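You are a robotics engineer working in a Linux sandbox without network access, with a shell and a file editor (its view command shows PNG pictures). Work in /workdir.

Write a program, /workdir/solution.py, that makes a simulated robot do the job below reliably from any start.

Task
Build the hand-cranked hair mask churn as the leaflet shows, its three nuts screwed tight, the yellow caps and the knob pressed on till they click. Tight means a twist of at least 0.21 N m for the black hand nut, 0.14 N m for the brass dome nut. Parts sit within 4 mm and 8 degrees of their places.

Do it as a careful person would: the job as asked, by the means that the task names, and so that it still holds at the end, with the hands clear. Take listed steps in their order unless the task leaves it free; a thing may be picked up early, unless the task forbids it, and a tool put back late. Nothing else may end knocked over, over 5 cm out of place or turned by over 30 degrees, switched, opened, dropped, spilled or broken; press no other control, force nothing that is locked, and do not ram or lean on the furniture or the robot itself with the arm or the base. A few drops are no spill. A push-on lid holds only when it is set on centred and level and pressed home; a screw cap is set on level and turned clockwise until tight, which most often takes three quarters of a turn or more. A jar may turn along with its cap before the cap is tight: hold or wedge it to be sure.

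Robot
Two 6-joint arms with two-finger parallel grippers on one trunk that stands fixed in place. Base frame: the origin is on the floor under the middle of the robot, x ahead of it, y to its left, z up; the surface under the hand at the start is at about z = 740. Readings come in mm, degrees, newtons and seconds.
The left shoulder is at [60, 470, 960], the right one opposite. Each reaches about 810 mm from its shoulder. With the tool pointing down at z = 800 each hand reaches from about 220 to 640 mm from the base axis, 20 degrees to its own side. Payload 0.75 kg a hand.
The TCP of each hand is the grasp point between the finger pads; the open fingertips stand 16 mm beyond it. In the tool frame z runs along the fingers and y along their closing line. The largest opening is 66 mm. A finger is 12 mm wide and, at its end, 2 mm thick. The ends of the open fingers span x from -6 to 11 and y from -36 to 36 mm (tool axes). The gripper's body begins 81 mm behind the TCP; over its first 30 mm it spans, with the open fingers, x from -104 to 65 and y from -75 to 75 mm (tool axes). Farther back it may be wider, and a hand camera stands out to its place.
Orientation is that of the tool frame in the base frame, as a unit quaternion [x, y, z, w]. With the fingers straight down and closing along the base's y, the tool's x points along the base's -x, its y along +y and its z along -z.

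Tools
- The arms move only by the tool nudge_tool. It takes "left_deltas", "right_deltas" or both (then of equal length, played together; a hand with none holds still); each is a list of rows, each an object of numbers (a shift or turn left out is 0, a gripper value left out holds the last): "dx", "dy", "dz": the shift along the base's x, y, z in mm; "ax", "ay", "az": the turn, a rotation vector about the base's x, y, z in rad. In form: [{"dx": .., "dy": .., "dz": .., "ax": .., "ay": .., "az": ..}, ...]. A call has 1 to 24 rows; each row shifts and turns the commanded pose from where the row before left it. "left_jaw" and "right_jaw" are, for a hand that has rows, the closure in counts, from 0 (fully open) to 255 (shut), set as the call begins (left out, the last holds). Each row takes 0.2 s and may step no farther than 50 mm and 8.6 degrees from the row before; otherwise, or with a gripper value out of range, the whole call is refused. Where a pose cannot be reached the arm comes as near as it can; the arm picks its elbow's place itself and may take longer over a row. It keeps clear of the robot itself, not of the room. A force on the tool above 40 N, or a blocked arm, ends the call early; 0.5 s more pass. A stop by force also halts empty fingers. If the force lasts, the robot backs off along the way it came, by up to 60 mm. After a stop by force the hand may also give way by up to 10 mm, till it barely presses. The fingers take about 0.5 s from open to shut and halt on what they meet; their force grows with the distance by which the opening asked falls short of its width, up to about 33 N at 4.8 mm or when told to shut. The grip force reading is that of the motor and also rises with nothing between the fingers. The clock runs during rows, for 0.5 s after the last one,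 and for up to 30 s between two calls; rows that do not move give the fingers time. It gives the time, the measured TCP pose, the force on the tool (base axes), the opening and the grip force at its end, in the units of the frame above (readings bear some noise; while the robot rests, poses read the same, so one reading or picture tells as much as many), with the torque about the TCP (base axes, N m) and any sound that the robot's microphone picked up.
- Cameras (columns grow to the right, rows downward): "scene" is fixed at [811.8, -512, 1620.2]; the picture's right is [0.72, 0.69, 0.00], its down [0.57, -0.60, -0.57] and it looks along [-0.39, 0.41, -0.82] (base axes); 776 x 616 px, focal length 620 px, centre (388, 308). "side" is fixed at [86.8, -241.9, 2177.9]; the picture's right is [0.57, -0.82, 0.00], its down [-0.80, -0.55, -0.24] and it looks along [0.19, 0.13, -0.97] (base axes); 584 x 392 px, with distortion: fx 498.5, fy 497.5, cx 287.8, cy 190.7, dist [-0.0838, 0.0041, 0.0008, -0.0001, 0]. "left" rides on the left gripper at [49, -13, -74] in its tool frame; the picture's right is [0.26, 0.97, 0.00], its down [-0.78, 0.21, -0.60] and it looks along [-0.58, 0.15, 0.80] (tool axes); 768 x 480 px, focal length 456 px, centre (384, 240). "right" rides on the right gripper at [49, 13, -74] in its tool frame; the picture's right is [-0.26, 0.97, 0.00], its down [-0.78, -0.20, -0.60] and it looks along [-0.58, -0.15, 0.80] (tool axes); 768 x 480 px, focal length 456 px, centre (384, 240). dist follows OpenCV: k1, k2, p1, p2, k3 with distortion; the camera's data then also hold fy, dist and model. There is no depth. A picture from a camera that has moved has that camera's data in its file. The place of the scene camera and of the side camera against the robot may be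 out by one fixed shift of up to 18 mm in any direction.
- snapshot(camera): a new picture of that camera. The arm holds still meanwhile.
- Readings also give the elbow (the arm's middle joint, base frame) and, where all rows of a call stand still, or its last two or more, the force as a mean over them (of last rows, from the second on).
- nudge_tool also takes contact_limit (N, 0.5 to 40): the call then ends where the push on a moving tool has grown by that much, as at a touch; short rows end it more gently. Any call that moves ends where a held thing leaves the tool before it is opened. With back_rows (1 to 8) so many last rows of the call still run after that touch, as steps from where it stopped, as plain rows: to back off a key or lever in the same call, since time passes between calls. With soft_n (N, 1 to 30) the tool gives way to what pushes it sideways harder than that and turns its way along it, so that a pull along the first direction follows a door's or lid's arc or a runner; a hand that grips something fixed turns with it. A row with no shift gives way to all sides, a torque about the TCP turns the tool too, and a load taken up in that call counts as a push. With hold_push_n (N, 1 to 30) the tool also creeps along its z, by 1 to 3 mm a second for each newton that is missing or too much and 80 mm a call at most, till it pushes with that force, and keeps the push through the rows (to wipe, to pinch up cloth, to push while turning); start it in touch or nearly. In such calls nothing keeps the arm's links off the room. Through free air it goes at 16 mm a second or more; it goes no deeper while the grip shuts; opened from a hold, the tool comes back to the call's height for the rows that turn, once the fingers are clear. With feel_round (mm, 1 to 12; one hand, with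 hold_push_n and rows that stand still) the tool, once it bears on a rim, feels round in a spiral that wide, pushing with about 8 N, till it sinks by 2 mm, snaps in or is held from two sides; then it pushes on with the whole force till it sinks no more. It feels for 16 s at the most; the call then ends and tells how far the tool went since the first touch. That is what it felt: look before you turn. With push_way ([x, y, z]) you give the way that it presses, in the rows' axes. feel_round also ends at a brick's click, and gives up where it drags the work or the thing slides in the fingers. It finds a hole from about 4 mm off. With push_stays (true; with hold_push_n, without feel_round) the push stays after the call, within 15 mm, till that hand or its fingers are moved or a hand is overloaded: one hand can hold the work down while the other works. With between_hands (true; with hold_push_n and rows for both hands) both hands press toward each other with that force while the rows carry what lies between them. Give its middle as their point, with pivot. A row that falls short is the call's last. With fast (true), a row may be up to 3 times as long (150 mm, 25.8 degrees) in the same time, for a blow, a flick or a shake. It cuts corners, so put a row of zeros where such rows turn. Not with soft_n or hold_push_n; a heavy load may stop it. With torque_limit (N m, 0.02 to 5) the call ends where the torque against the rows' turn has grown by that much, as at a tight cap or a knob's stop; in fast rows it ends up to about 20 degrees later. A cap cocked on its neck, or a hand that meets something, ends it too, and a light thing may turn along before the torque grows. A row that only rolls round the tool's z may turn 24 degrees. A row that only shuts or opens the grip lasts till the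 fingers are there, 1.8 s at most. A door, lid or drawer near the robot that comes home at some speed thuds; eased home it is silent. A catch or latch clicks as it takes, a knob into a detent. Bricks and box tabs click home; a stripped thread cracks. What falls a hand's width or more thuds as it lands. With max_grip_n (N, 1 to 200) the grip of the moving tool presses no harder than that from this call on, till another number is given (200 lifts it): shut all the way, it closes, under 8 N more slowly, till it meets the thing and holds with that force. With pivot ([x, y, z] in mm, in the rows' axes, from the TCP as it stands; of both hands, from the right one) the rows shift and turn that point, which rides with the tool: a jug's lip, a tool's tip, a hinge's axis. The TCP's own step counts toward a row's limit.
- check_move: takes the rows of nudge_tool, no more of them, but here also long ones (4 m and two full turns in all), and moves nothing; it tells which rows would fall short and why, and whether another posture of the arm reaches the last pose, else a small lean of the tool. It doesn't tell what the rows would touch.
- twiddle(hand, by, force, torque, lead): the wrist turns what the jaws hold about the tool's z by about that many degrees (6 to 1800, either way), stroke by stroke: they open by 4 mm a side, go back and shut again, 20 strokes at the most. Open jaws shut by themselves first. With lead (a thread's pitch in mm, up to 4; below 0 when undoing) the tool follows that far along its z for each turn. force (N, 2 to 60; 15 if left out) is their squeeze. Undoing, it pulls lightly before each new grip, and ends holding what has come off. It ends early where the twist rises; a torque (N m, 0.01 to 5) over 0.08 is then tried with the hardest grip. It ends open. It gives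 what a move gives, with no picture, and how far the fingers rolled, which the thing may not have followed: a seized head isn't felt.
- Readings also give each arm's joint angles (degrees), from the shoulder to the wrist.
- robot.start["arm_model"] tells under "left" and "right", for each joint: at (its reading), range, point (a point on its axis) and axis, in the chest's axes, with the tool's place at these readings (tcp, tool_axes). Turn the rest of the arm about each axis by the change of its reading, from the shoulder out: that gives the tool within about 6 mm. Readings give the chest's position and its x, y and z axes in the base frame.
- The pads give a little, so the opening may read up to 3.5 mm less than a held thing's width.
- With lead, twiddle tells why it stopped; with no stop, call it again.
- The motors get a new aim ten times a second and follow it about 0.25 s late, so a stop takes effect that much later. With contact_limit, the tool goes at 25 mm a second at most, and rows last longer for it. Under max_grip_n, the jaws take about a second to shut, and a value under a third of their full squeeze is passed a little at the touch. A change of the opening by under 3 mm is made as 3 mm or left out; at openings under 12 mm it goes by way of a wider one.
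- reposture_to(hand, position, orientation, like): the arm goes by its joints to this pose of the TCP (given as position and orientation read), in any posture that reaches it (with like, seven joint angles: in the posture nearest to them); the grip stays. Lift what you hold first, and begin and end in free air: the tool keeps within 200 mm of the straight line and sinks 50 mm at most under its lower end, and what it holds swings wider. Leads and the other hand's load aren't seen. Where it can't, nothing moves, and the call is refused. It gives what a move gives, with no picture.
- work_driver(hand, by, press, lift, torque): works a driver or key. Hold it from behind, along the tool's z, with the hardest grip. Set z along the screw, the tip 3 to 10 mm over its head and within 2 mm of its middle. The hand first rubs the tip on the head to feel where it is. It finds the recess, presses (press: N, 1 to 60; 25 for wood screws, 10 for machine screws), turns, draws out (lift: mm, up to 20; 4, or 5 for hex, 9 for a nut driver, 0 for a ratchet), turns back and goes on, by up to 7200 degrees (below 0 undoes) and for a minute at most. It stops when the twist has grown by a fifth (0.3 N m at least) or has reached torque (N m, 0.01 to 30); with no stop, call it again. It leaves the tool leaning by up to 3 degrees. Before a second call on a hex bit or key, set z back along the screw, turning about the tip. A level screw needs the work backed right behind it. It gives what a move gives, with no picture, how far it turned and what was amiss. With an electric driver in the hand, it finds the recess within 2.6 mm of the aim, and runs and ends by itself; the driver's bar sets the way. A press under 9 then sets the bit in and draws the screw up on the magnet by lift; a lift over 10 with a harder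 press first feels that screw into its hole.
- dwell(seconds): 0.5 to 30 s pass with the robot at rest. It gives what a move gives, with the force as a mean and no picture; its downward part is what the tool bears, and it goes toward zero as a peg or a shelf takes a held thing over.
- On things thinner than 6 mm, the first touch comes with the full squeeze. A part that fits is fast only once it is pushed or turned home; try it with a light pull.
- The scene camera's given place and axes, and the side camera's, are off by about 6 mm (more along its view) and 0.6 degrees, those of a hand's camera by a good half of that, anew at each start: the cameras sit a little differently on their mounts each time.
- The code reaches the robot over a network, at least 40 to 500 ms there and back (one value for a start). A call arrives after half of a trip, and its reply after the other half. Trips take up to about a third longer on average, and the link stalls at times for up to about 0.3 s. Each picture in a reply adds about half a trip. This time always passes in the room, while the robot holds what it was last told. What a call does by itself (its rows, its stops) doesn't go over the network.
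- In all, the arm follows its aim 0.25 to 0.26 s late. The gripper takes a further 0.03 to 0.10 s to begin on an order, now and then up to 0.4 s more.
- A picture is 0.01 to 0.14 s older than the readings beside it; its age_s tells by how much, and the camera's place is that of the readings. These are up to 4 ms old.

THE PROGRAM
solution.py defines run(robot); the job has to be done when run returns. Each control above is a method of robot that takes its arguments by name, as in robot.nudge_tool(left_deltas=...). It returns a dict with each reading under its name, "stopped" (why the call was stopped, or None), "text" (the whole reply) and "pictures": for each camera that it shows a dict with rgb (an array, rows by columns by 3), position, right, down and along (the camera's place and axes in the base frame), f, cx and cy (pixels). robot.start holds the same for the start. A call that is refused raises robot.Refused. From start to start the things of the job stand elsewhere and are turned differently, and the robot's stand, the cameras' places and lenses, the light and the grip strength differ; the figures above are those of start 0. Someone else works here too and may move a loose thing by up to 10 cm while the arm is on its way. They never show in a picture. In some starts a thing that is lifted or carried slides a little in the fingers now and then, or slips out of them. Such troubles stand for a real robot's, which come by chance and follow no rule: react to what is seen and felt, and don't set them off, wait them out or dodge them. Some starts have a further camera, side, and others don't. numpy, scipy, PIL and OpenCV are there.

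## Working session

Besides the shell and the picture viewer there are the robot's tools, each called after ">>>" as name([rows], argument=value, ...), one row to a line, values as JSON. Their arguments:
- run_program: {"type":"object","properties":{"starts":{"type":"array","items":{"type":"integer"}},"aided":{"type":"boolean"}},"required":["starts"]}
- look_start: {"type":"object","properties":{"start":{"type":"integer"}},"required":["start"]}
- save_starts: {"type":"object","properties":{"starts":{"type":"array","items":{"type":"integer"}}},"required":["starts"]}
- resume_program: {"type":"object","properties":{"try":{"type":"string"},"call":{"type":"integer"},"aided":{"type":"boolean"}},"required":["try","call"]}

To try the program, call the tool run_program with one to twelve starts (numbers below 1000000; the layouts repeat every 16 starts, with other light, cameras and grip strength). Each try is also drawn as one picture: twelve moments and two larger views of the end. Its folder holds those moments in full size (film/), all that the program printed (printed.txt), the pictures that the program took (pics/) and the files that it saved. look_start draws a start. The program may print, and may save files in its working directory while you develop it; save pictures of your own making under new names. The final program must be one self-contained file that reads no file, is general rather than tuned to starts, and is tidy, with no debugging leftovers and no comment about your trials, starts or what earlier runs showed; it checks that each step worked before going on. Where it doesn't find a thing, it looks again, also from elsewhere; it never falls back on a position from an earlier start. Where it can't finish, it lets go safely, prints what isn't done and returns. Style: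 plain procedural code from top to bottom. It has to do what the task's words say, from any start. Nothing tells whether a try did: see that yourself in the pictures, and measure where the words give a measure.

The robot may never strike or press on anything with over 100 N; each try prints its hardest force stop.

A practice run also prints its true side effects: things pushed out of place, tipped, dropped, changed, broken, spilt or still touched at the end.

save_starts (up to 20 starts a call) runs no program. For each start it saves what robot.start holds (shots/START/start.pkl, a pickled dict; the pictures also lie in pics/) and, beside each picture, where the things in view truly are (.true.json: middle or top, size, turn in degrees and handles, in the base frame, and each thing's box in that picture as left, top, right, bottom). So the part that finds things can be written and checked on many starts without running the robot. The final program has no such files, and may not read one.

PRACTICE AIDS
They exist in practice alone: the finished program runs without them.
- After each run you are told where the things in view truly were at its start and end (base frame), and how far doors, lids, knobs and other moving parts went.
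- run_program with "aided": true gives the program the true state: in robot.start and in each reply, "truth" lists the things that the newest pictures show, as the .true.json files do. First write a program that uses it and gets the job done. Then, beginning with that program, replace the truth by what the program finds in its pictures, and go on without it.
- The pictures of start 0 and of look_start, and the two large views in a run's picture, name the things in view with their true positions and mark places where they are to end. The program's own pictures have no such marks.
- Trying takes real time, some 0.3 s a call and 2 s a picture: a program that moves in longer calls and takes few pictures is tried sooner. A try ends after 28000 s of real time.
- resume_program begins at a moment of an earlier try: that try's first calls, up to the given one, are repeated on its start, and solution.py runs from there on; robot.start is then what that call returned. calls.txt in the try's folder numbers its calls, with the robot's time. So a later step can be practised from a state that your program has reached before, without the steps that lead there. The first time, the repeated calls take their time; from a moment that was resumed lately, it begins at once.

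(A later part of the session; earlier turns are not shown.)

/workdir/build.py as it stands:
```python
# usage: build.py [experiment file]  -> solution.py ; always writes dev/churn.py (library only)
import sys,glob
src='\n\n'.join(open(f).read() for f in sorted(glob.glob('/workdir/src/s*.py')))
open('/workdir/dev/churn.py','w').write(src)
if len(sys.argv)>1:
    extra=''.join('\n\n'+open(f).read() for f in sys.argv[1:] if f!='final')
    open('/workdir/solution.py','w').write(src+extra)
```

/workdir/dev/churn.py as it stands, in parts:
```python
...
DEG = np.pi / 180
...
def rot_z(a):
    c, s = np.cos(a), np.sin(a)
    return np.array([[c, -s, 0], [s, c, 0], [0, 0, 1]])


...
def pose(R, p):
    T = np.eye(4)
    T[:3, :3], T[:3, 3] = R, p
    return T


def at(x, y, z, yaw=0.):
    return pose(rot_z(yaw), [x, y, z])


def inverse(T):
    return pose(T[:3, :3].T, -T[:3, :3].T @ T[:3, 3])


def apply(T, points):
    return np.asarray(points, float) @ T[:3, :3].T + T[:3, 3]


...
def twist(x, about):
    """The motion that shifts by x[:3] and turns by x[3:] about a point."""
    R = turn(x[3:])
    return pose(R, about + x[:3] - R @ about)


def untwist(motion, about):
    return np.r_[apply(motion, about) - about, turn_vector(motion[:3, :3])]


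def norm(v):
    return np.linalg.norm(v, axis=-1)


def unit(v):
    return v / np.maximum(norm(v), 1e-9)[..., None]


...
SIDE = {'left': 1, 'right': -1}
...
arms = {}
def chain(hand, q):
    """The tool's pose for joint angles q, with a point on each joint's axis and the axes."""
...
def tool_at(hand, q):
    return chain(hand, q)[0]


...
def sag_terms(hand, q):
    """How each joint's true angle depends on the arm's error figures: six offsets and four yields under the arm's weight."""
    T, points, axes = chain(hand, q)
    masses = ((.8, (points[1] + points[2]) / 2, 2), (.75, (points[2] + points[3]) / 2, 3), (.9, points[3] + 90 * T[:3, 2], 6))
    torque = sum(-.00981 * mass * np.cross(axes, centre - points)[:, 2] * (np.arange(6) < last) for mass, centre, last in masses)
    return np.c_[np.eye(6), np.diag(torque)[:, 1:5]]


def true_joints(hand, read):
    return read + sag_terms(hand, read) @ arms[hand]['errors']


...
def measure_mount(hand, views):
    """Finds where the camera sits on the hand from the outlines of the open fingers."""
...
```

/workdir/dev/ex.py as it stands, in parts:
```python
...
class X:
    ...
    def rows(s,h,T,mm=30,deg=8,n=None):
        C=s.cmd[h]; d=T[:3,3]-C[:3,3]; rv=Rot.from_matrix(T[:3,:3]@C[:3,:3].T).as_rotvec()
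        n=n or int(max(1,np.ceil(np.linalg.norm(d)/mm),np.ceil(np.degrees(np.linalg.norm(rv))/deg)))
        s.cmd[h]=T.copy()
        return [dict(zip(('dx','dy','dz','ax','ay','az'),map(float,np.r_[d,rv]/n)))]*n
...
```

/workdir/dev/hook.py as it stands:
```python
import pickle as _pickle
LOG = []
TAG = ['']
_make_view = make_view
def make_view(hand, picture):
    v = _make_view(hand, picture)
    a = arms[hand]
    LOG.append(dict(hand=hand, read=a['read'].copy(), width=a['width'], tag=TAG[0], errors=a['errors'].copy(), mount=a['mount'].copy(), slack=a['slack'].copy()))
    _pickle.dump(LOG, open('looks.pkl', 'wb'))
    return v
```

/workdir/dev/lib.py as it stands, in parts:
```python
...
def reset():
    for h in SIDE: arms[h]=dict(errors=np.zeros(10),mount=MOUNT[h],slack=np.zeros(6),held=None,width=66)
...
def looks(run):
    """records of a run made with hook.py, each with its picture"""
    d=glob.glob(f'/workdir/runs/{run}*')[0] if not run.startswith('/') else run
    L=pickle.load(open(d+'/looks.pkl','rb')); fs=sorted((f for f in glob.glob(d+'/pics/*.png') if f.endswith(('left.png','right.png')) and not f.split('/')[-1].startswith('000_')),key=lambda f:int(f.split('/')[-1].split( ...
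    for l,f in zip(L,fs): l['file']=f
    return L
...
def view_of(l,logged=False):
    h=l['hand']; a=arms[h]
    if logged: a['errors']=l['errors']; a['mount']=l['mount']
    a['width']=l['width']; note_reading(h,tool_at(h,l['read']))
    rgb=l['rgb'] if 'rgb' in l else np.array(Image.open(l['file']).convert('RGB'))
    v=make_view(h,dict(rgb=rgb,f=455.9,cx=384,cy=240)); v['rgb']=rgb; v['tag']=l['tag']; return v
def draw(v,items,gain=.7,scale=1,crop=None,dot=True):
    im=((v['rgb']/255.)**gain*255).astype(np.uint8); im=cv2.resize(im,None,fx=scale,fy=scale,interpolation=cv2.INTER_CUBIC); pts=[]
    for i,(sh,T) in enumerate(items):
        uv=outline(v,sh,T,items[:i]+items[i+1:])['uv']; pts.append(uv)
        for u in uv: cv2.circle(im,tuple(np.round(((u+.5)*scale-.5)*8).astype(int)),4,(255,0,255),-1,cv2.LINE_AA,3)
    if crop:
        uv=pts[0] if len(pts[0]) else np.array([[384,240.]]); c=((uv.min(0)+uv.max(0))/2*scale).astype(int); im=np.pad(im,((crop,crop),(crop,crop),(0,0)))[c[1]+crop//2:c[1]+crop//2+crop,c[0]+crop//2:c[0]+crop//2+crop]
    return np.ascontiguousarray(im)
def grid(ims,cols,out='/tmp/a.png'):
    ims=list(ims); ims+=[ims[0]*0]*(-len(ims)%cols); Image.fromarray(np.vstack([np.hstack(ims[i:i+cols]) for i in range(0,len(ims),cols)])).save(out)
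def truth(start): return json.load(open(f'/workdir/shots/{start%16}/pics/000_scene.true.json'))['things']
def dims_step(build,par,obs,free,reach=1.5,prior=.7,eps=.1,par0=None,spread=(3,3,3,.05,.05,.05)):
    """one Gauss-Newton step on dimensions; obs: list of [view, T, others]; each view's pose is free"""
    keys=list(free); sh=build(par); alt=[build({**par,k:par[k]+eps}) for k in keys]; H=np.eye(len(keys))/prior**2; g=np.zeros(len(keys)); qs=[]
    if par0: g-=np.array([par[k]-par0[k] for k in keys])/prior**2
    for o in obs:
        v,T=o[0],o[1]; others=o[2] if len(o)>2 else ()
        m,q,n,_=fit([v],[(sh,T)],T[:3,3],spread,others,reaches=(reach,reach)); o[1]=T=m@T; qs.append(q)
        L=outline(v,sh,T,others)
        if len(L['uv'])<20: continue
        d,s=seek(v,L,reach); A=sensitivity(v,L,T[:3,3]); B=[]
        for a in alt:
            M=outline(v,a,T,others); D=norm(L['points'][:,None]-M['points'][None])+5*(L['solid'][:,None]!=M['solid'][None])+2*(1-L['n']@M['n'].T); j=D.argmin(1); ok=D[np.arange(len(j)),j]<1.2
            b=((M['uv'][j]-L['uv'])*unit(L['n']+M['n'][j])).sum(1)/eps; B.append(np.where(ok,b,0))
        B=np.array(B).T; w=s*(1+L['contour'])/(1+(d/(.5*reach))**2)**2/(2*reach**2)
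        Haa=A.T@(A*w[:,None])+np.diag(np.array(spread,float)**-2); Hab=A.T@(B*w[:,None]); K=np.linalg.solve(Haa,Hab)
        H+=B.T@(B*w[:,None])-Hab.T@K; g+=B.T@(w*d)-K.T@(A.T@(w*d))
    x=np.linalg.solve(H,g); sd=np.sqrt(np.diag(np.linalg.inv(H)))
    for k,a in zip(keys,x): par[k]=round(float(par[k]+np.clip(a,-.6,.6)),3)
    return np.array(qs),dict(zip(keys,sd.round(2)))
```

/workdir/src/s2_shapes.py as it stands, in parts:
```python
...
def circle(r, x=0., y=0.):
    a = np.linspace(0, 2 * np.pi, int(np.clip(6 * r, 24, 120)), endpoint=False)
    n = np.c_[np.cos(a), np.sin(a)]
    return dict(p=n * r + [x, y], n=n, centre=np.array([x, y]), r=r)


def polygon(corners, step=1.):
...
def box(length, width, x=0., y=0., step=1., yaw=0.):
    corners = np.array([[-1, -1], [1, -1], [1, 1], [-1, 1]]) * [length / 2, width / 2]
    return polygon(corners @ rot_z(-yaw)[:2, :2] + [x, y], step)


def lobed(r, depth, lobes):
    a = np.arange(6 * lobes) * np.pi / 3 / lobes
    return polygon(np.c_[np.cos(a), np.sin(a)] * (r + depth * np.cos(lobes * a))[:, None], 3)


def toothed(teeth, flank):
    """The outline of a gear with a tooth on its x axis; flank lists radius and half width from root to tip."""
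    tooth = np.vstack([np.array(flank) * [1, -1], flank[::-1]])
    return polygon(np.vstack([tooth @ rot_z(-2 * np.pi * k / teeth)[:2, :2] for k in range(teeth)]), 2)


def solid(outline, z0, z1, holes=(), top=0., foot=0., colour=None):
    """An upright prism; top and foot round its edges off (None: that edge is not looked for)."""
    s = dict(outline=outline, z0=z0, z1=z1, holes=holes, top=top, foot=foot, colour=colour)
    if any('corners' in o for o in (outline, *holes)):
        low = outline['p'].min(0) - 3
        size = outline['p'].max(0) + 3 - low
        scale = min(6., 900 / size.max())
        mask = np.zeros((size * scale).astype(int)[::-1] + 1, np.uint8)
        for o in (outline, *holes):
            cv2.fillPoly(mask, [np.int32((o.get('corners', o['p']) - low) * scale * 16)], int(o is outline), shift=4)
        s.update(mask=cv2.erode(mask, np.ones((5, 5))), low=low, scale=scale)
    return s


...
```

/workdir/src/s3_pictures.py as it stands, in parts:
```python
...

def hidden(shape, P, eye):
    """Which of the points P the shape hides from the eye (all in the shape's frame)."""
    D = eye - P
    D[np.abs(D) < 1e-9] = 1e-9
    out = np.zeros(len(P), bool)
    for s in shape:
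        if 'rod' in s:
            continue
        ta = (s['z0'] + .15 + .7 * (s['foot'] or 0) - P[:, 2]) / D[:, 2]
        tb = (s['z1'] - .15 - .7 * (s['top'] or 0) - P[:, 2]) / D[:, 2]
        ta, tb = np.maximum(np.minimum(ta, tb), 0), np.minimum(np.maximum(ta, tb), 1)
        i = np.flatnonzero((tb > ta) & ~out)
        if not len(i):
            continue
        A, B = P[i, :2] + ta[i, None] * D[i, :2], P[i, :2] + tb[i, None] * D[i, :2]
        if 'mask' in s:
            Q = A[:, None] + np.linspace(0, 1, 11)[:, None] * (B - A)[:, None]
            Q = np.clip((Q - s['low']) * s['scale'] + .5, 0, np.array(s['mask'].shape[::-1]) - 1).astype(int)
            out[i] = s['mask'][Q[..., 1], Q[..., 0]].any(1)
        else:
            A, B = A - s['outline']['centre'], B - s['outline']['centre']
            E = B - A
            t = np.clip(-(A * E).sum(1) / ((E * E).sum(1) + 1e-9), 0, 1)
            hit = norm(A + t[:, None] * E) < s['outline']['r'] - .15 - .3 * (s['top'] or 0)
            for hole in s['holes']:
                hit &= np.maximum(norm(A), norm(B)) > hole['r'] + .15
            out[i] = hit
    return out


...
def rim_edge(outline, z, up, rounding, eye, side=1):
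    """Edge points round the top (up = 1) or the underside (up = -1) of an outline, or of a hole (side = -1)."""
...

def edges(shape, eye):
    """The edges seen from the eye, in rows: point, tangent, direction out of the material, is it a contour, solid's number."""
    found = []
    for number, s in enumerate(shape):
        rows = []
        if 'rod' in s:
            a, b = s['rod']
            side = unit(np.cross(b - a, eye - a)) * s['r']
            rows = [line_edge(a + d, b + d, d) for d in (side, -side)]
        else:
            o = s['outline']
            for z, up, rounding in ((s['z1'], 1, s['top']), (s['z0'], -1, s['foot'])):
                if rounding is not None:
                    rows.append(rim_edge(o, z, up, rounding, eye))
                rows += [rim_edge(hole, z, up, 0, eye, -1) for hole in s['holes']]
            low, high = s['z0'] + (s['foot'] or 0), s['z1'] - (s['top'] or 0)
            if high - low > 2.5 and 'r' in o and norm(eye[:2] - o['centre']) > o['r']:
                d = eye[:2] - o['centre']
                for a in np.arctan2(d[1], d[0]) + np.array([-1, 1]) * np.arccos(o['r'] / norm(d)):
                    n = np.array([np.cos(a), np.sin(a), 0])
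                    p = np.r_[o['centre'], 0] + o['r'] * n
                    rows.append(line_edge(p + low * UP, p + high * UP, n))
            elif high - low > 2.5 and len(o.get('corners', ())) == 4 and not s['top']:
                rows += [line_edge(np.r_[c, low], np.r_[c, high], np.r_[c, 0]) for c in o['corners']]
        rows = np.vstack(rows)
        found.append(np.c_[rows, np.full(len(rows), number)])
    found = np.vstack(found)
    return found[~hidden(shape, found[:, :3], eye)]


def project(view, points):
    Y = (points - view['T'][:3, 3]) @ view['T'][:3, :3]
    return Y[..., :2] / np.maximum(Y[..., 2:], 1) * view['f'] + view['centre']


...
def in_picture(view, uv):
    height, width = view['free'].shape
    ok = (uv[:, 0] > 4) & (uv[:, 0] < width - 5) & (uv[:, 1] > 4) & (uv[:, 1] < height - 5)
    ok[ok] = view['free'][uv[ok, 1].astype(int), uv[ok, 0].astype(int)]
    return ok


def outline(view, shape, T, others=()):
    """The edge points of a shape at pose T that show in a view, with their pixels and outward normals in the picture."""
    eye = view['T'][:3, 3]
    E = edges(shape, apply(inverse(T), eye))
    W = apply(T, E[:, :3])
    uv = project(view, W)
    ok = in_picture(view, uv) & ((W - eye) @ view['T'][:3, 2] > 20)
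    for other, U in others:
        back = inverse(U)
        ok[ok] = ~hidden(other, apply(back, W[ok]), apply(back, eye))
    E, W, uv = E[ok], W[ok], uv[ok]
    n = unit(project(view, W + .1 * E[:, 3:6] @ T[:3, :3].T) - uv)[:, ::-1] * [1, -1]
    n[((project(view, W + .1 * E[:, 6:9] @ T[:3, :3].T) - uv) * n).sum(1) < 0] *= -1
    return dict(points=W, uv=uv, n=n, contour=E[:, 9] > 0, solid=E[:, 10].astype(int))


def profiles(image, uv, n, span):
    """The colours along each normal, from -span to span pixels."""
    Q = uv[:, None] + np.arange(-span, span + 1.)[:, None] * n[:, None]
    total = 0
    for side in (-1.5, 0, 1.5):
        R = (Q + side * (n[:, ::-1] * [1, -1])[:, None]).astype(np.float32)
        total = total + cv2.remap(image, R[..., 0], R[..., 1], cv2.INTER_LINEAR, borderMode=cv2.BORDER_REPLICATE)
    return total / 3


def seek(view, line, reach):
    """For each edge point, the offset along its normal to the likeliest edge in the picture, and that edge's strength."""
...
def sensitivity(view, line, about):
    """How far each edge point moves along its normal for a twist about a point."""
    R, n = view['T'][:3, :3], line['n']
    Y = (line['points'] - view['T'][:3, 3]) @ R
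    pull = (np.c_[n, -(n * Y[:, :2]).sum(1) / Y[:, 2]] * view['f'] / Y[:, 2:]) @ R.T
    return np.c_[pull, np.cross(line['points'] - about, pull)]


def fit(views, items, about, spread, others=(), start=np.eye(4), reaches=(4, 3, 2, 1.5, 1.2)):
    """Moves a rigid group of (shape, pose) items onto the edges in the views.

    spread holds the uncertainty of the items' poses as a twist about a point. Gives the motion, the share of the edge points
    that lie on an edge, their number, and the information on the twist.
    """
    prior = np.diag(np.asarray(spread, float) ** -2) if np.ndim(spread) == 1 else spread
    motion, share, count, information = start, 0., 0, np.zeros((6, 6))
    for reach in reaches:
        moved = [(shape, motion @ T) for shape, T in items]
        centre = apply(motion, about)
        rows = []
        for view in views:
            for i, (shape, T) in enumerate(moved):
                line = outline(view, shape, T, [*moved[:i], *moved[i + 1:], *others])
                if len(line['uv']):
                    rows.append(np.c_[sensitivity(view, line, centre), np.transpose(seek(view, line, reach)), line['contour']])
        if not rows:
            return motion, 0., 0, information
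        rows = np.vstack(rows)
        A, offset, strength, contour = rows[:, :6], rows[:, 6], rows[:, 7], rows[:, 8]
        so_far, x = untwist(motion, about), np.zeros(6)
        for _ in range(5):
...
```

View /tmp/a.png

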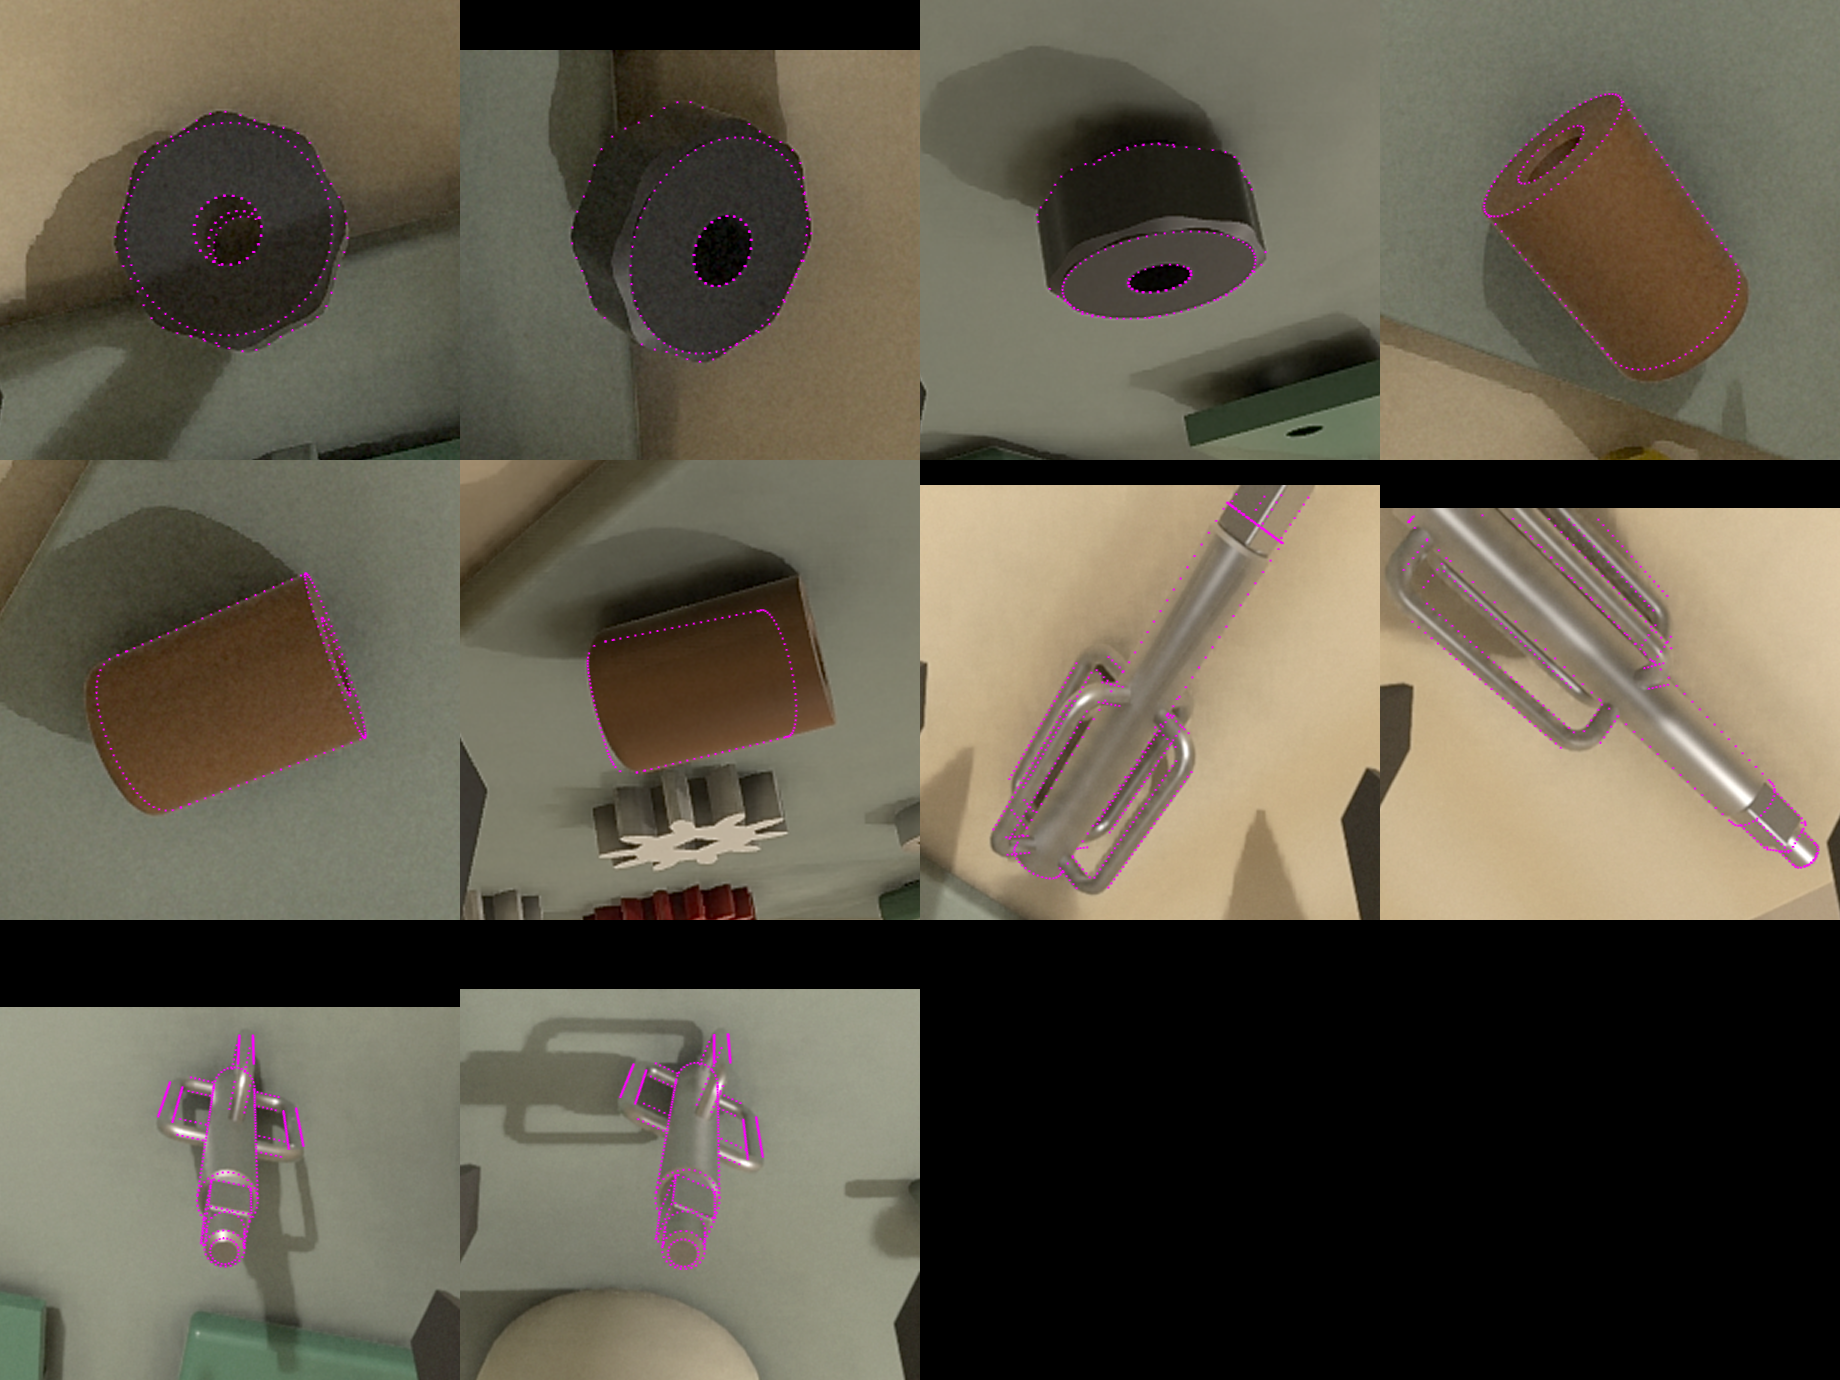

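```bash
cd /workdir && python3 - <<'E'
import re
s=open('src/s2_shapes.py').read()
s=s[:s.index('def solid(')]+'''def arc_ended(r, width):
    a = np.linspace(-1, 1, 5) * np.arcsin(width / 2 / r)
    arc = r * np.c_[np.cos(a), np.sin(a)]
    return polygon(np.vstack([arc, -arc]), 1.5)


def solid(outline, z0, z1, holes=(), top=0., foot=0., steel=False):
    """An upright prism; top and foot round its edges off (None: that edge is not looked for)."""
    s = dict(outline=outline, z0=z0, z1=z1, holes=holes, top=top, foot=foot, steel=steel)
    if any('corners' in o for o in (outline, *holes)):
        low = outline['p'].min(0) - 3
        size = outline['p'].max(0) + 3 - low
        scale = min(6., 900 / size.max())
        mask = np.zeros((size * scale).astype(int)[::-1] + 1, np.uint8)
        for o in (outline, *holes):
            cv2.fillPoly(mask, [np.int32((o.get('corners', o['p']) - low) * scale * 16)], int(o is outline), shift=4)
        s.update(mask=cv2.erode(mask, np.ones((5, 5))), low=low, scale=scale)
    return s


def pin(r, z0, z1, x=0., chamfer=1.5):
    return [solid(circle(r, x), z0, z1 - chamfer, steel=True),
            solid(circle(r - chamfer, x), z1 - chamfer, z1, foot=None, steel=True)]


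def wire_loops(reach, z0, z1, r):
    ends = [((6, z0), (reach - 3, z0)), ((reach, z0 + 3), (reach, z1 - 3)), ((6, z1), (reach - 3, z1))]
    return [dict(rod=[rot_z(k * np.pi / 2) @ [x, 0, z] for x, z in pair], r=r, steel=True) for k in range(4) for pair in ends]


def kind(name, solids, **facts):
    """A kind of part, with points all over its surface."""
    skin = []
    for s in solids:
        if 'rod' in s:
            skin.append(np.linspace(*s['rod'], 6) * [1.1, 1.1, 1])
        else:
            rim = s['outline']['p'][::max(1, round(3 / np.median(norm(np.diff(s['outline']['p'], axis=0)))))]
            skin += [np.c_[rim, np.full(len(rim), z)] for z in np.linspace(s['z0'], s['z1'], int((s['z1'] - s['z0']) / 8) + 2)]
    skin = np.vstack(skin)
    middle = (skin.min(0) + skin.max(0)) / 2
    return dict(dict(count=1, period=0, rests=(), name=name, solids=solids, skin=skin, middle=middle, height=skin[:, 2].max(),
                     size=norm(skin - middle).max()), **facts)


def moved(part, motion):
    return dict(part, T=motion @ part['T'])


def middle(part):
    return apply(part['T'], part['middle'])


KINDS = {k['name']: k for k in (
    kind('mat', [solid(box(800, 320, step=5), -8, 0, foot=None)], period=180),
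    kind('base', [solid(box(250, 130, step=3), 0, 16, top=4, foot=4), solid(circle(59.3, 25), 16, 21, [circle(55, 25)]),
                  *pin(4, 16, 120, 105), *pin(4, 16, 120, -105)], period=360),
    kind('pot', [solid(circle(54), 0, 70, [circle(51)], top=1, foot=2)]),
    kind('bar', [solid(arc_ended(49.5, 24), 0, 11), *pin(3, 11, 40, 20), *pin(3, 11, 40, -20)], period=180),
    kind('paddle', [solid(circle(6), 0, 83), solid(box(8, 8), 83, 95.5), *pin(3.5, 95.5, 103, chamfer=1),
                    *wire_loops(16.6, 5.4, 44.4, 1.8)], count=2, period=90),
    kind('sleeve', [solid(circle(10), 0, 82, [circle(4.4)])], count=2),
    kind('bridge', [solid(box(240, 50, step=2), 0, 8, [circle(4.4, 105), circle(4.4, -105), circle(9.5, 5), circle(9.5, 45)]),
                    *pin(4, 8, 71, -45)], period=360),
    kind('nut', [solid(circle(7.7), 0, 4.3, [circle(4.15)]), solid(lobed(14, .5, 8), 4.3, 14.9, [circle(4.15)], top=1.6),
                 solid(circle(12.6), 14.9, 15, [circle(4.15)], foot=None)], count=2, period=45),
    kind('collar', [solid(circle(12), 0, 8, [circle(4.4)])]),
    kind('bush', [solid(circle(8.9), 0, 6.5, [circle(6.4)]), solid(circle(14), 6.5, 14.5, [circle(6.4)])], count=2),
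    kind('gear', [solid(toothed(10, [(14.8, 2.46), (19.7, 2.7), (23.5, .83)]), 0, 12, [box(8.6, 8.6)])], count=2, period=180),
    kind('cap', [solid(circle(9), 0, 11, [circle(3.5)], top=None), solid(circle(9), 8, 14, top=2.2, foot=None)], count=2),
    kind('big gear', [solid(toothed(15, [(24.85, 2.5), (29.8, 2.65), (33.5, .83)]), 0, 12), solid(circle(12), 12, 34),
                      solid(box(15.5, 15.5), 34, 44, [circle(4.4)])], period=360),
    kind('crank', [solid(circle(15.9), 0, 10, [box(16.6, 16.6)]), solid(box(41, 17.5, 33.5), 0, 9.1, top=1),
                   *pin(4, 9.1, 26, 45)], period=360),
    kind('knob', [solid(circle(11), 0, 28, [circle(5)], top=None), solid(circle(11), 24, 32, top=3, foot=None)]),
    kind('dome nut', [solid(circle(12), 0, 14, [circle(4.15)], top=None), solid(circle(12), 10, 18, top=3, foot=None)]))}
'''
open('src/s2_shapes.py','w').write(s)
s=open('src/s3_pictures.py').read()
s=s.replace('''def hidden(shape, P, eye):
    """Which of the points P the shape hides from the eye (all in the shape's frame)."""''','''def hidden(solids, P, eye):
    """Which of the points P the solids hide from the eye (all in their frame)."""''').replace("for s in shape:","for s in solids:").replace("def edges(shape, eye):","def edges(solids, eye):").replace("enumerate(shape):","enumerate(solids):").replace("~hidden(shape, found","~hidden(solids, found")
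s=s.replace('''                rows += [rim_edge(hole, z, up, 0, eye, -1) for hole in s['holes']]''','''                    rows += [rim_edge(hole, z, up, 0, eye, -1) for hole in s['holes']]''')
s=s.replace("rows = np.vstack(rows)\n        found","rows = np.vstack(rows or [np.zeros((0, 10))])\n        found")
a=s.index('def outline('); b=s.index('def profiles(')
s=s[:a]+'''def outline(view, part, others=()):
    """The edge points of a part that show in a view, with their pixels and outward normals in the picture."""
    eye, T = view['T'][:3, 3], part['T']
    E = edges(part['solids'], apply(inverse(T), eye))
    W = apply(T, E[:, :3])
    uv = project(view, W)
    ok = in_picture(view, uv) & ((W - eye) @ view['T'][:3, 2] > 20)
    sight = unit(W - eye)
    for other in others:
        near = ok & (norm(np.cross(sight, middle(other) - eye)) < other['size'])
        if near.any() and other['solids'] is not part['solids'] or near.any() and other['T'] is not T:
            back = inverse(other['T'])
            ok[near] = ~hidden(other['solids'], apply(back, W[near]), apply(back, eye))
    E, W, uv = E[ok], W[ok], uv[ok]
    n = unit(project(view, W + .1 * E[:, 3:6] @ T[:3, :3].T) - uv)[:, ::-1] * [1, -1]
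    n[((project(view, W + .1 * E[:, 6:9] @ T[:3, :3].T) - uv) * n).sum(1) < 0] *= -1
    return dict(points=W, uv=uv, n=n, contour=E[:, 9] > 0, solid=E[:, 10].astype(int))


'''.replace("if near.any() and other['solids'] is not part['solids'] or near.any() and other['T'] is not T:","if near.any() and other['T'] is not T:")+s[b:]
s=s.replace('''def fit(views, items, about''','''def fit(views, parts, about''').replace('rigid group of (shape, pose) items','rigid group of parts').replace("the items' poses","the parts' poses")
s=s.replace('''        moved = [(shape, motion @ T) for shape, T in items]
''','''        group = [moved(part, motion) for part in parts]
''').replace('''            for i, (shape, T) in enumerate(moved):
                line = outline(view, shape, T, [*moved[:i], *moved[i + 1:], *others])''','''            for part in group:
                line = outline(view, part, [*group, *others])''')
open('src/s3_pictures.py','w').write(s)
E
cat > src/s5_survey.py <<'E'
# ---------------------------------------------------------------- calibrating the arms

TABLE, MAT = 740., 748.
FLAT = np.array([30, 30, .05, .0005, .0005, .1])
ERROR_SPREAD = np.r_[np.full(6, 2 * DEG), np.full(4, .01)]
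VIEW_SPREAD = np.array([.5, .5, .5, .0015, .0015, .0015])


def aim_view(view, residue=np.zeros(6)):
    """Sets a view's pose from its joint readings and the arm's present error figures."""
    view['tool'] = tool_at(view['hand'], true_joints(view['hand'], view['read']))
    T = view['tool'] @ arms[view['hand']]['mount']
    view['T'] = twist(residue, T[:3, 3]) @ T


def calibrate(views, parts, reaches):
    """Adjusts the arms' error figures and the places of flat-standing parts till the outlines lie on the edges in all views."""
    first_view = 20 + 6 * len(parts)
    spread = np.concatenate([ERROR_SPREAD] * 2 + [FLAT] * len(parts) + [VIEW_SPREAD] * len(views))
    x = np.r_[arms['left']['errors'], arms['right']['errors'], np.zeros(len(spread) - 20)]
    for reach in reaches:
        H, g = np.diag(spread ** -2), -x / spread ** 2
        for j, view in enumerate(views):
            hand, eye = view['hand'], view['T'][:3, 3]
            _, points, axes = chain(hand, view['read'])
            carry = np.c_[np.cross(axes, eye - points), axes].T @ sag_terms(hand, view['read'])
            for i, part in enumerate(parts):
                line = outline(view, part, parts)
                if len(line['uv']) > 10:
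                    offset, strength = seek(view, line, reach)
                    by_camera = -sensitivity(view, line, eye)
                    A = np.c_[by_camera @ carry, sensitivity(view, line, part['T'][:3, 3]), by_camera]
                    weight = strength * (1 + line['contour']) / (1 + (offset / reach) ** 2) ** 2 / (2 * reach ** 2)
                    k = np.r_[np.arange(10) + 10 * (hand == 'right'), np.arange(6) + 20 + 6 * i, np.arange(6) + first_view + 6 * j]
                    H[np.ix_(k, k)] += A.T @ (A * weight[:, None])
                    g[k] += A.T @ (weight * offset)
        step = np.linalg.solve(H, g)
        x += step
        arms['left']['errors'], arms['right']['errors'] = x[:10].copy(), x[10:20].copy()
        for part, change in zip(parts, step[20:].reshape(-1, 6)):
            part['T'] = twist(change, part['T'][:3, 3]) @ part['T']
        for view, residue in zip(views, x[first_view:].reshape(-1, 6)):
            aim_view(view, residue)
            view['residue'] = residue
E
python3 build.py
python3 - <<'E'
s=open('/workdir/dev/lib.py').read()
s=s.replace("for i,(sh,T) in enumerate(items):\n        uv=outline(v,sh,T,items[:i]+items[i+1:])['uv']","for part in items:\n        uv=outline(v,part,items)['uv']")
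s=s.replace("sh=build(par); alt=[build({**par,k:par[k]+eps}) for k in keys]","sh=kind('x',build(par)); alt=[kind('x',build({**par,k:par[k]+eps})) for k in keys]").replace("fit([v],[(sh,T)],","fit([v],[dict(sh,T=T)],").replace("outline(v,sh,T,others)","outline(v,dict(sh,T=T),others)").replace("outline(v,a,T,others)","outline(v,dict(a,T=T),others)")
s+='''
import os
NAME={'churn base':'base','enamel pot':'pot','pivot bar':'bar','wire paddle':'paddle','black sleeve':'sleeve','brass bush':'bush','small gear':'gear','green bridge':'bridge','steel collar':'collar','big gear':'big gear','crank arm':'crank','yellow shaft cap':'cap'}
def surveys(): return sorted(glob.glob('/workdir/runs/012_*')+glob.glob('/workdir/runs/013_*'),key=lambda r:int(r.split('start')[1])%16)
def start_of(r): return int(r.split('start')[1])
def true_parts(start,flat=True):
    out=[]
    for t in truth(start):
        k=KINDS[NAME[t['name']]]
        if t['tilt']>0.5 and flat: continue
        R=rot_z((t['yaw']+180*(k['name'] in('base','bridge')))*DEG); c=np.array(t['centre']); p=c-R@k['middle']; p[2]=t['foot_top_z'][0]; out.append(dict(k,T=pose(R,p),tilt=t['tilt'],centre=c))
    s=[t for t in truth(start) if t['name']=='black sleeve'][0]['centre']
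    return [dict(KINDS['mat'],T=at(s[0]+45,s[1]-360,748,np.pi/2),tilt=0)]+out
def load_survey(r,tags=('survey',)):
    reset(); L=[l for l in looks(r) if l['tag'] in tags]; V=[view_of(l) for l in L]
    for h in SIDE: measure_mount(h,[v for v in V if v['hand']==h and v['tag']=='survey'])
    return [view_of(l) for l in L]
'''
open('/workdir/dev/lib.py','w').write(s)
E
cat > dev/t_cal.py <<'E'
from lib import *
import time
E={h:[] for h in SIDE}
for r in surveys()[int(sys.argv[1])::2]:
    V=load_survey(r); P=true_parts(start_of(r)); T0=[p['T'].copy() for p in P]; t=time.time()
    calibrate(V,P[:1],(25,20,16,12,9,7,5,4,3,2)); e1=np.r_[arms['left']['errors'],arms['right']['errors']]; m1=untwist(P[0]['T']@inverse(T0[0]),T0[0][:3,3])
    for p,T in zip(P,T0): p['T']=T if p['name']!='mat' else p['T']
    Q=[p for p in P if p['name'] in('mat','base','bridge','gear','big gear','sleeve','bar','crank')]
    calibrate(V,Q,(6,5,4,3,2,1.5,1.5)); res=np.array([v['residue'] for v in V])
    d=np.array([p['T'][:2,3]-T[:2,3] for p,T in zip(P,T0) if any(p is q for q in Q)])
    print(start_of(r),'mat1',m1[[0,1,5]].round(2),'mean',d.mean(0).round(1),'sd',d.std(0).round(1),'res',np.sqrt((res**2).mean(0)[:3].mean()).round(2),(np.sqrt((res**2).mean(0)[3:].mean())/DEG).round(2),'L',(arms['left']['errors']/DEG).round(1),'R',(arms['right']['errors']/DEG).round(1),round(time.time()-t))
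    pickle.dump(dict(arms={h:dict(arms[h]) for h in SIDE},res=res,P=[(p['name'],p['T']) for p in P],e1=e1),open(r+'/cal.pkl','wb'))
E
cd dev; export OMP_NUM_THREADS=1; python3 t_cal.py 0 > /tmp/o0 2>&1 & python3 t_cal.py 1 > /tmp/o1 2>&1; wait; cat /tmp/o0 /tmp/o1
```

```text
96 mat1 [12.09 11.7   0.01] mean [ 2.7 -0.4] sd [3.8 3.4] res 0.43 0.08 L [ 0.4  0.1  0.9 -0.8 -0.6 -1.8  0.  -0.3  0.3 -0.2] R [-0.1  0.2  0.5 -0.9 -1.6  1.1 -0.  -0.2  0.4 -0.1] 3
98 mat1 [ 0.53 13.95  0.01] mean [-2.8  1.7] sd [1.6 3.7] res 0.51 0.08 L [ 0.5  0.5 -1.2 -0.   2.1  0.4 -0.1  0.3  0.3  0.1] R [-0.6  0.  -0.6  2.9  1.3  0.7 -0.   0.2  0.4  0.1] 3
100 mat1 [ 4.85 12.09  0.  ] mean [-0.2  2.7] sd [2.  3.3] res 0.45 0.08 L [-0.8 -1.2 -0.3  2.2 -1.   3.7  0.1  0.5  0.2 -0. ] R [ 0.6  0.3 -0.  -1.2  0.1 -1.7  0.  -0.1  0.4  0.2] 3
101 mat1 [ 6.19 11.42  0.  ] mean [2.4 1.9] sd [1.5 3.4] res 0.42 0.06 L [ 0.5  0.1  0.6 -0.5  0.3 -1.6 -0.  -0.2  0.6  0.1] R [-1.2  0.   0.2  2.8 -0.1 -4.1  0.  -0.1  0.6  0.2] 3
103 mat1 [ 0.5   7.56 -0.  ] mean [-1.5 -0.5] sd [2.1 3.1] res 0.57 0.08 L [ 1.2  0.2 -0.6 -3.2  1.  -3.3 -0.   0.1  0.4 -0.5] R [ 0.4  0.6  0.4 -1.7  2.4 -0.1 -0.  -0.3  0.4  0. ] 3
105 mat1 [-0.05 11.24  0.  ] mean [-3.7 -0.5] sd [1.5 3.6] res 0.51 0.08 L [ 0.9  0.1  0.4 -2.8  1.9 -1.5 -0.  -0.2  0.6 -0.3] R [-1.  -0.4 -0.7  2.3  1.3 -0.7 -0.   0.4  0.4 -0.1] 3
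107 mat1 [-4.79  4.49  0.02] mean [-2.  -0.5] sd [1.8 2.1] res 0.32 0.07 L [ 0.  -2.8  0.4  2.  -1.7  0.4  0.3  0.9  0.3 -0.1] R [ 2.3  0.3 -0.2 -3.9  0.1  0.8 -0.   0.  -0.1  0.3] 3
3118 mat1 [11.84 12.56  0.  ] mean [1.  1.7] sd [3.4 3.9] res 0.38 0.08 L [ 0.9  4.3 -1.1  0.6  2.2  1.4 -0.1 -0.7 -0.  -0.2] R [ 1.   0.  -0.1 -1.7 -1.4 -1.4  0.  -0.   0.4  0. ] 3
97 mat1 [ 2.48  9.99 -0.  ] mean [-1.8  0.6] sd [1.5 3.2] res 0.43 0.08 L [ 0.4  0.4 -0.1 -0.5  1.3  2.4 -0.  -0.1  0.7 -0.1] R [-0.4  0.2 -0.2  0.5  1.7 -1.2  0.  -0.   0.7 -0.1] 3
99 mat1 [ 0.8  15.43  0.01] mean [-1.1 -0.3] sd [1.6 4.1] res 0.5 0.09 L [-0.4  0.2  1.1  0.8 -0.8  0.4 -0.   0.1 -0.3 -0.4] R [ 1.3  0.4 -0.1 -1.8  0.1  1.6 -0.  -0.1 -0.1  0.4] 3
1108 mat1 [ 3.57 11.05  0.01] mean [-0.   1.9] sd [1.9 3.2] res 0.52 0.09 L [-1.  -0.5 -0.3  2.3 -0.7  3.4  0.   0.3  0.6  0.7] R [ 0.7  0.5 -0.1 -1.1  0.1 -1.7 -0.  -0.1  0.3 -0. ] 3
102 mat1 [ 4.46 10.51  0.  ] mean [-0.1  1.4] sd [1.4 3.2] res 0.46 0.07 L [-0.6 -0.3  1.4  1.7 -1.2 -0.9  0.  -0.3  0.1  0.2] R [ 0.4  0.6 -0.1 -1.1  1.4 -0.3 -0.  -0.2  0.4 -0.5] 3
104 mat1 [ 7.94 16.13  0.01] mean [1.8 2.7] sd [2.9 4.9] res 0.44 0.06 L [ 0.1 -0.1 -0.5  2.1  0.4 -1.4 -0.   0.3 -0.   0.1] R [-0.2  1.3 -0.8  1.7  0.3  1.  -0.1 -0.3  0.3  0.3] 3
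106 mat1 [ 4.41 11.1   0.  ] mean [3.2 1.6] sd [2.  3.2] res 0.61 0.09 L [ 0.8  0.7  1.  -1.2  2.1 -0.4 -0.  -0.6  0.9 -0.6] R [ 1.1  0.8  0.2 -2.6 -0.8 -2.1 -0.  -0.3  0.6 -0.4] 3
2109 mat1 [ 5.54  9.37 -0.  ] mean [ 1.5 -0.8] sd [1.7 3.2] res 0.45 0.07 L [ 0.2  0.3  0.6 -0.5  0.3 -0.2 -0.  -0.4  0.7 -0.2] R [ 0.2  0.5  0.7 -1.5  1.2 -2.1 -0.  -0.3  0.4 -0. ] 3
4127 mat1 [-0.95  9.93  0.  ] mean [-3.   0.5] sd [1.9 3.2] res 0.46 0.09 L [-0.6  1.1 -1.1  1.8  2.8 -2.7 -0.1  0.1  0.4 -0.7] R [ 1.1  0.9 -0.8 -2.9  2.4 -2.  -0.1  0.  -0.1 -0.3] 3
```

```bash
cd /workdir/dev && cat > /tmp/t.py <<'E'
import sys; sys.path.insert(0,'/workdir/dev')
from lib import *
r=surveys()[1]; V=load_survey(r); P=true_parts(start_of(r))
calibrate(V,P[:1],(25,20,16,12,9,7,5,4,3,2))
grid([draw(v,P) for v in (V[0],V[1],V[7],V[4],V[10],V[17])],2)
E
OMP_NUM_THREADS=1 python3 /tmp/t.py
```

```text
(no output)
```

View /tmp/a.png

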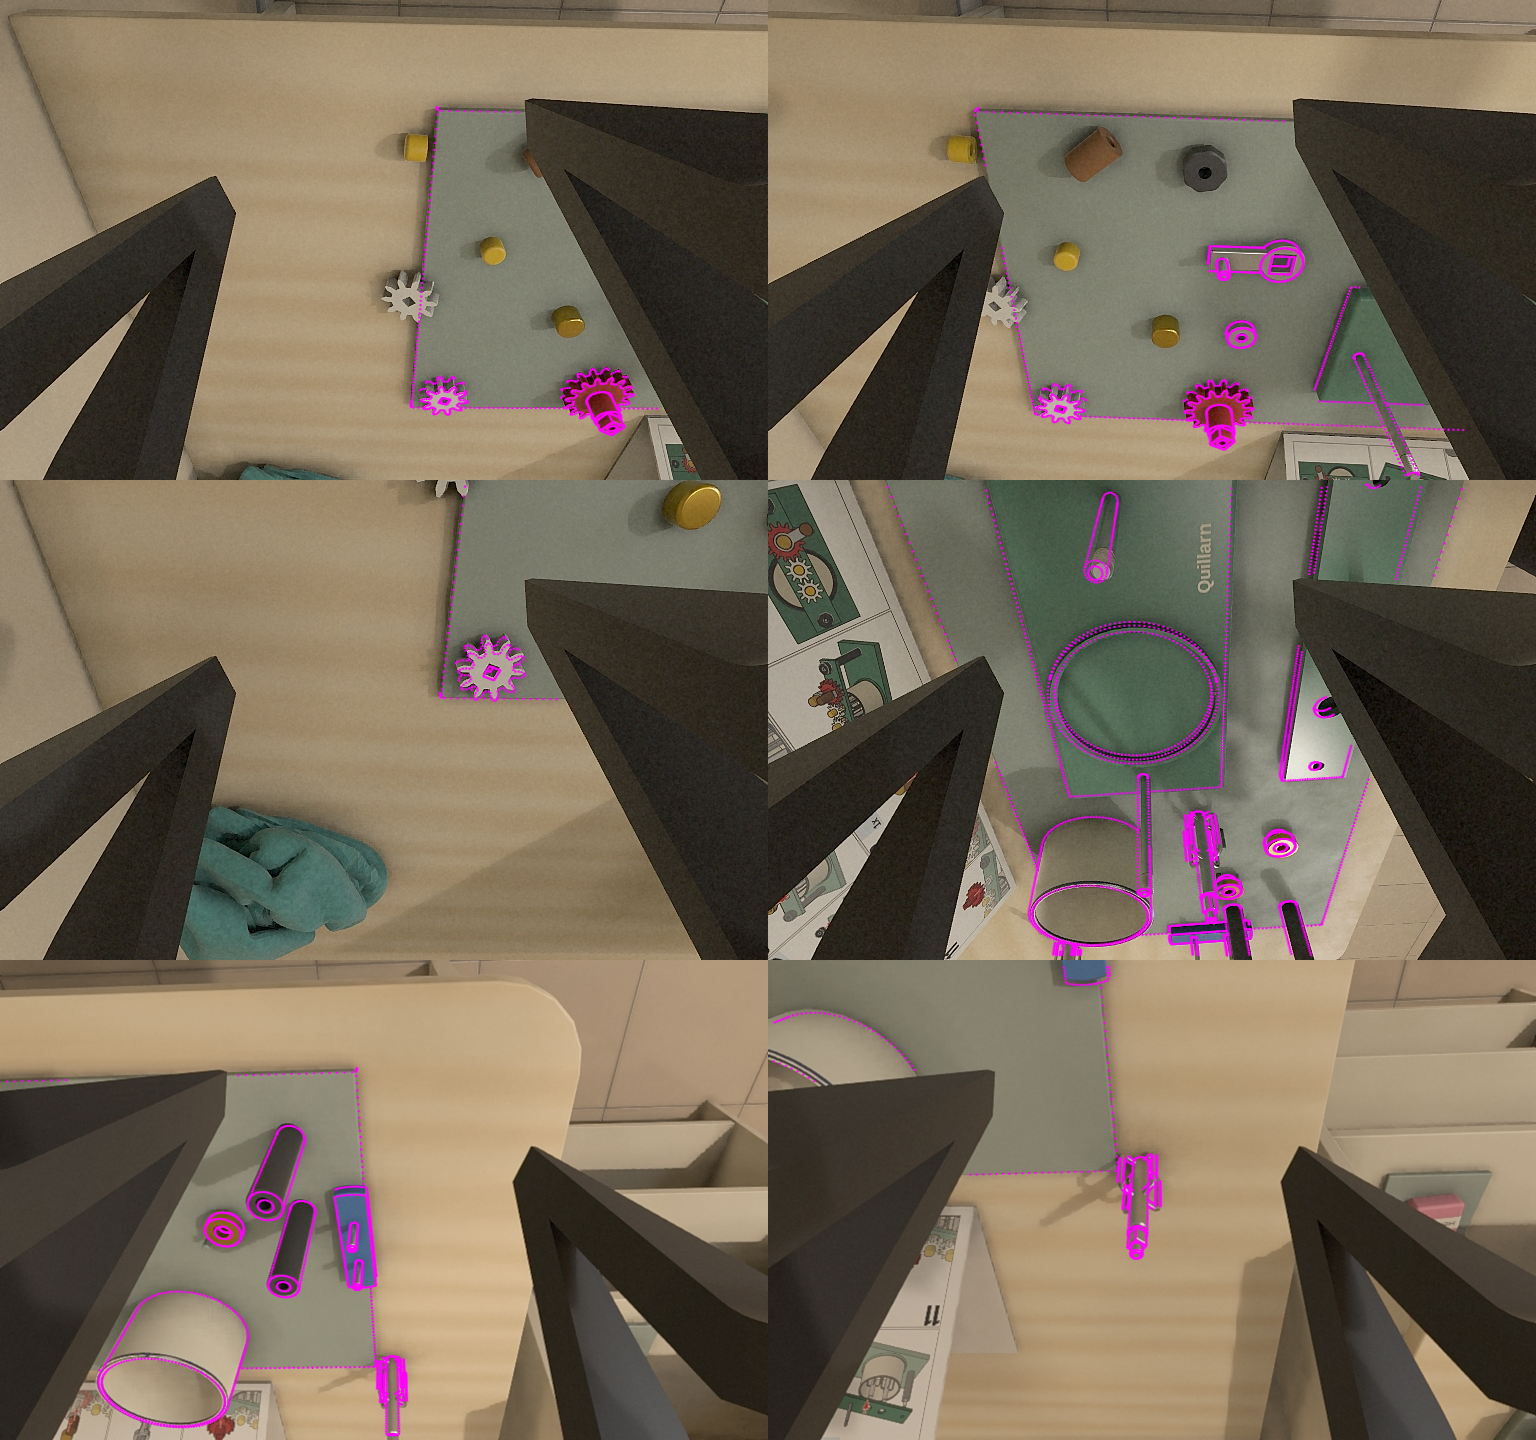

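```bash
cd /workdir/dev && sed -i 's/s\[1\]-360,748/s[1]-350,748/' lib.py && cat > /tmp/t.py <<'E'
import sys; sys.path.insert(0,'/workdir/dev')
from lib import *
ob=[]
for r in surveys()[::4]:
    V=load_survey(r); P=true_parts(start_of(r)); T0=P[0]['T'].copy()
    C.FLAT=np.array([2,2,.05,.0005,.0005,.005])
    calibrate(V,P[:1],(25,20,16,12,9,7,5)); P[0]['T']=T0
    Q=[p for p in P if p['name'] in('base','bridge','gear','big gear','sleeve','bar','crank','bush','collar')]
    C.FLAT=np.array([.3,.3,.05,.0005,.0005,.01])
    calibrate(V,Q,(8,6,5,4,3,2,2,1.5,1.5)); res=np.array([v['residue'] for v in V])
    print(start_of(r),np.sqrt((res**2).mean(0)[:3].mean()).round(2),(np.sqrt((res**2).mean(0)[3:].mean())/DEG).round(2),(arms['left']['errors']/DEG).round(1),(arms['right']['errors']/DEG).round(1))
    ob+=[[v,T0,P[1:]] for v in V]
def mat(p): return [solid(box(p['L'],p['W'],p['x'],p['y'],step=5),-8,0,foot=None,top=p['f'])]
# measure offsets edge by edge
M=KINDS['mat']; rows=[]
for v,T,o in ob:
    L=outline(v,dict(M,T=T),o)
    if len(L['uv'])<10: continue
    d,s=seek(v,L,5); p=apply(inverse(T),L['points']); A=sensitivity(v,L,T[:3,3])[:,:3]@T[:3,:3]
    for name,m,ax,sg in (('left',p[:,0]>399.9,0,1),('right',p[:,0]<-399.9,0,-1),('near',p[:,1]>159.9,1,1),('far',p[:,1]<-159.9,1,-1)):
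        m=m&(p[:,2]>-.1)&(s>.5)
        if m.sum()>8: rows.append((name,L['contour'][m].mean()>.5,np.median(d[m]/A[m,ax])*sg))
for n in ('left','right','near','far'):
    for c in (True,False):
        x=[r[2] for r in rows if r[0]==n and r[1]==c]
        if x: print(n,c,len(x),np.percentile(x,[10,50,90]).round(1))
E
OMP_NUM_THREADS=1 python3 /tmp/t.py
```

```text
96 0.57 0.12 [ 0.2 -0.8  0.  -0.9 -0.7 -1.8  0.   0.2  0.5 -0.7] [ 0.5 -0.7  0.4 -0.9 -2.   2.   0.   0.2  0.8 -0.7]
100 0.42 0.08 [-1.   0.2  0.6  2.2 -0.4  4.1  0.  -0.2  0.5 -0.7] [ 0.4  0.4 -0.3 -1.1  0.1 -1.5 -0.  -0.   0.5 -0. ]
103 0.67 0.08 [ 1.7  0.7  0.4 -3.2  1.4 -2.9 -0.  -0.3  0.5  0.1] [ 0.2  1.5  1.1 -1.6  2.4 -0.5 -0.  -0.7  0.1  0. ]
107 0.64 0.09 [ 0.2 -3.1  4.4  2.4 -1.9  0.8  0.3 -0.4 -0.4  0.3] [ 1.5  1.   0.6 -4.2  0.6  1.  -0.  -0.4  0.   0.4]
left True 21 [-2.6 -0.7 -0. ]
left False 9 [0.5 0.7 0.9]
right True 21 [-1.7 -0.9  0.7]
right False 4 [-1.1 -0.6  0.5]
near True 22 [-5.9 -5.2 -0.6]
near False 25 [-3.1 -2.3 -0.2]
far True 70 [0.7 2.9 3.8]
```

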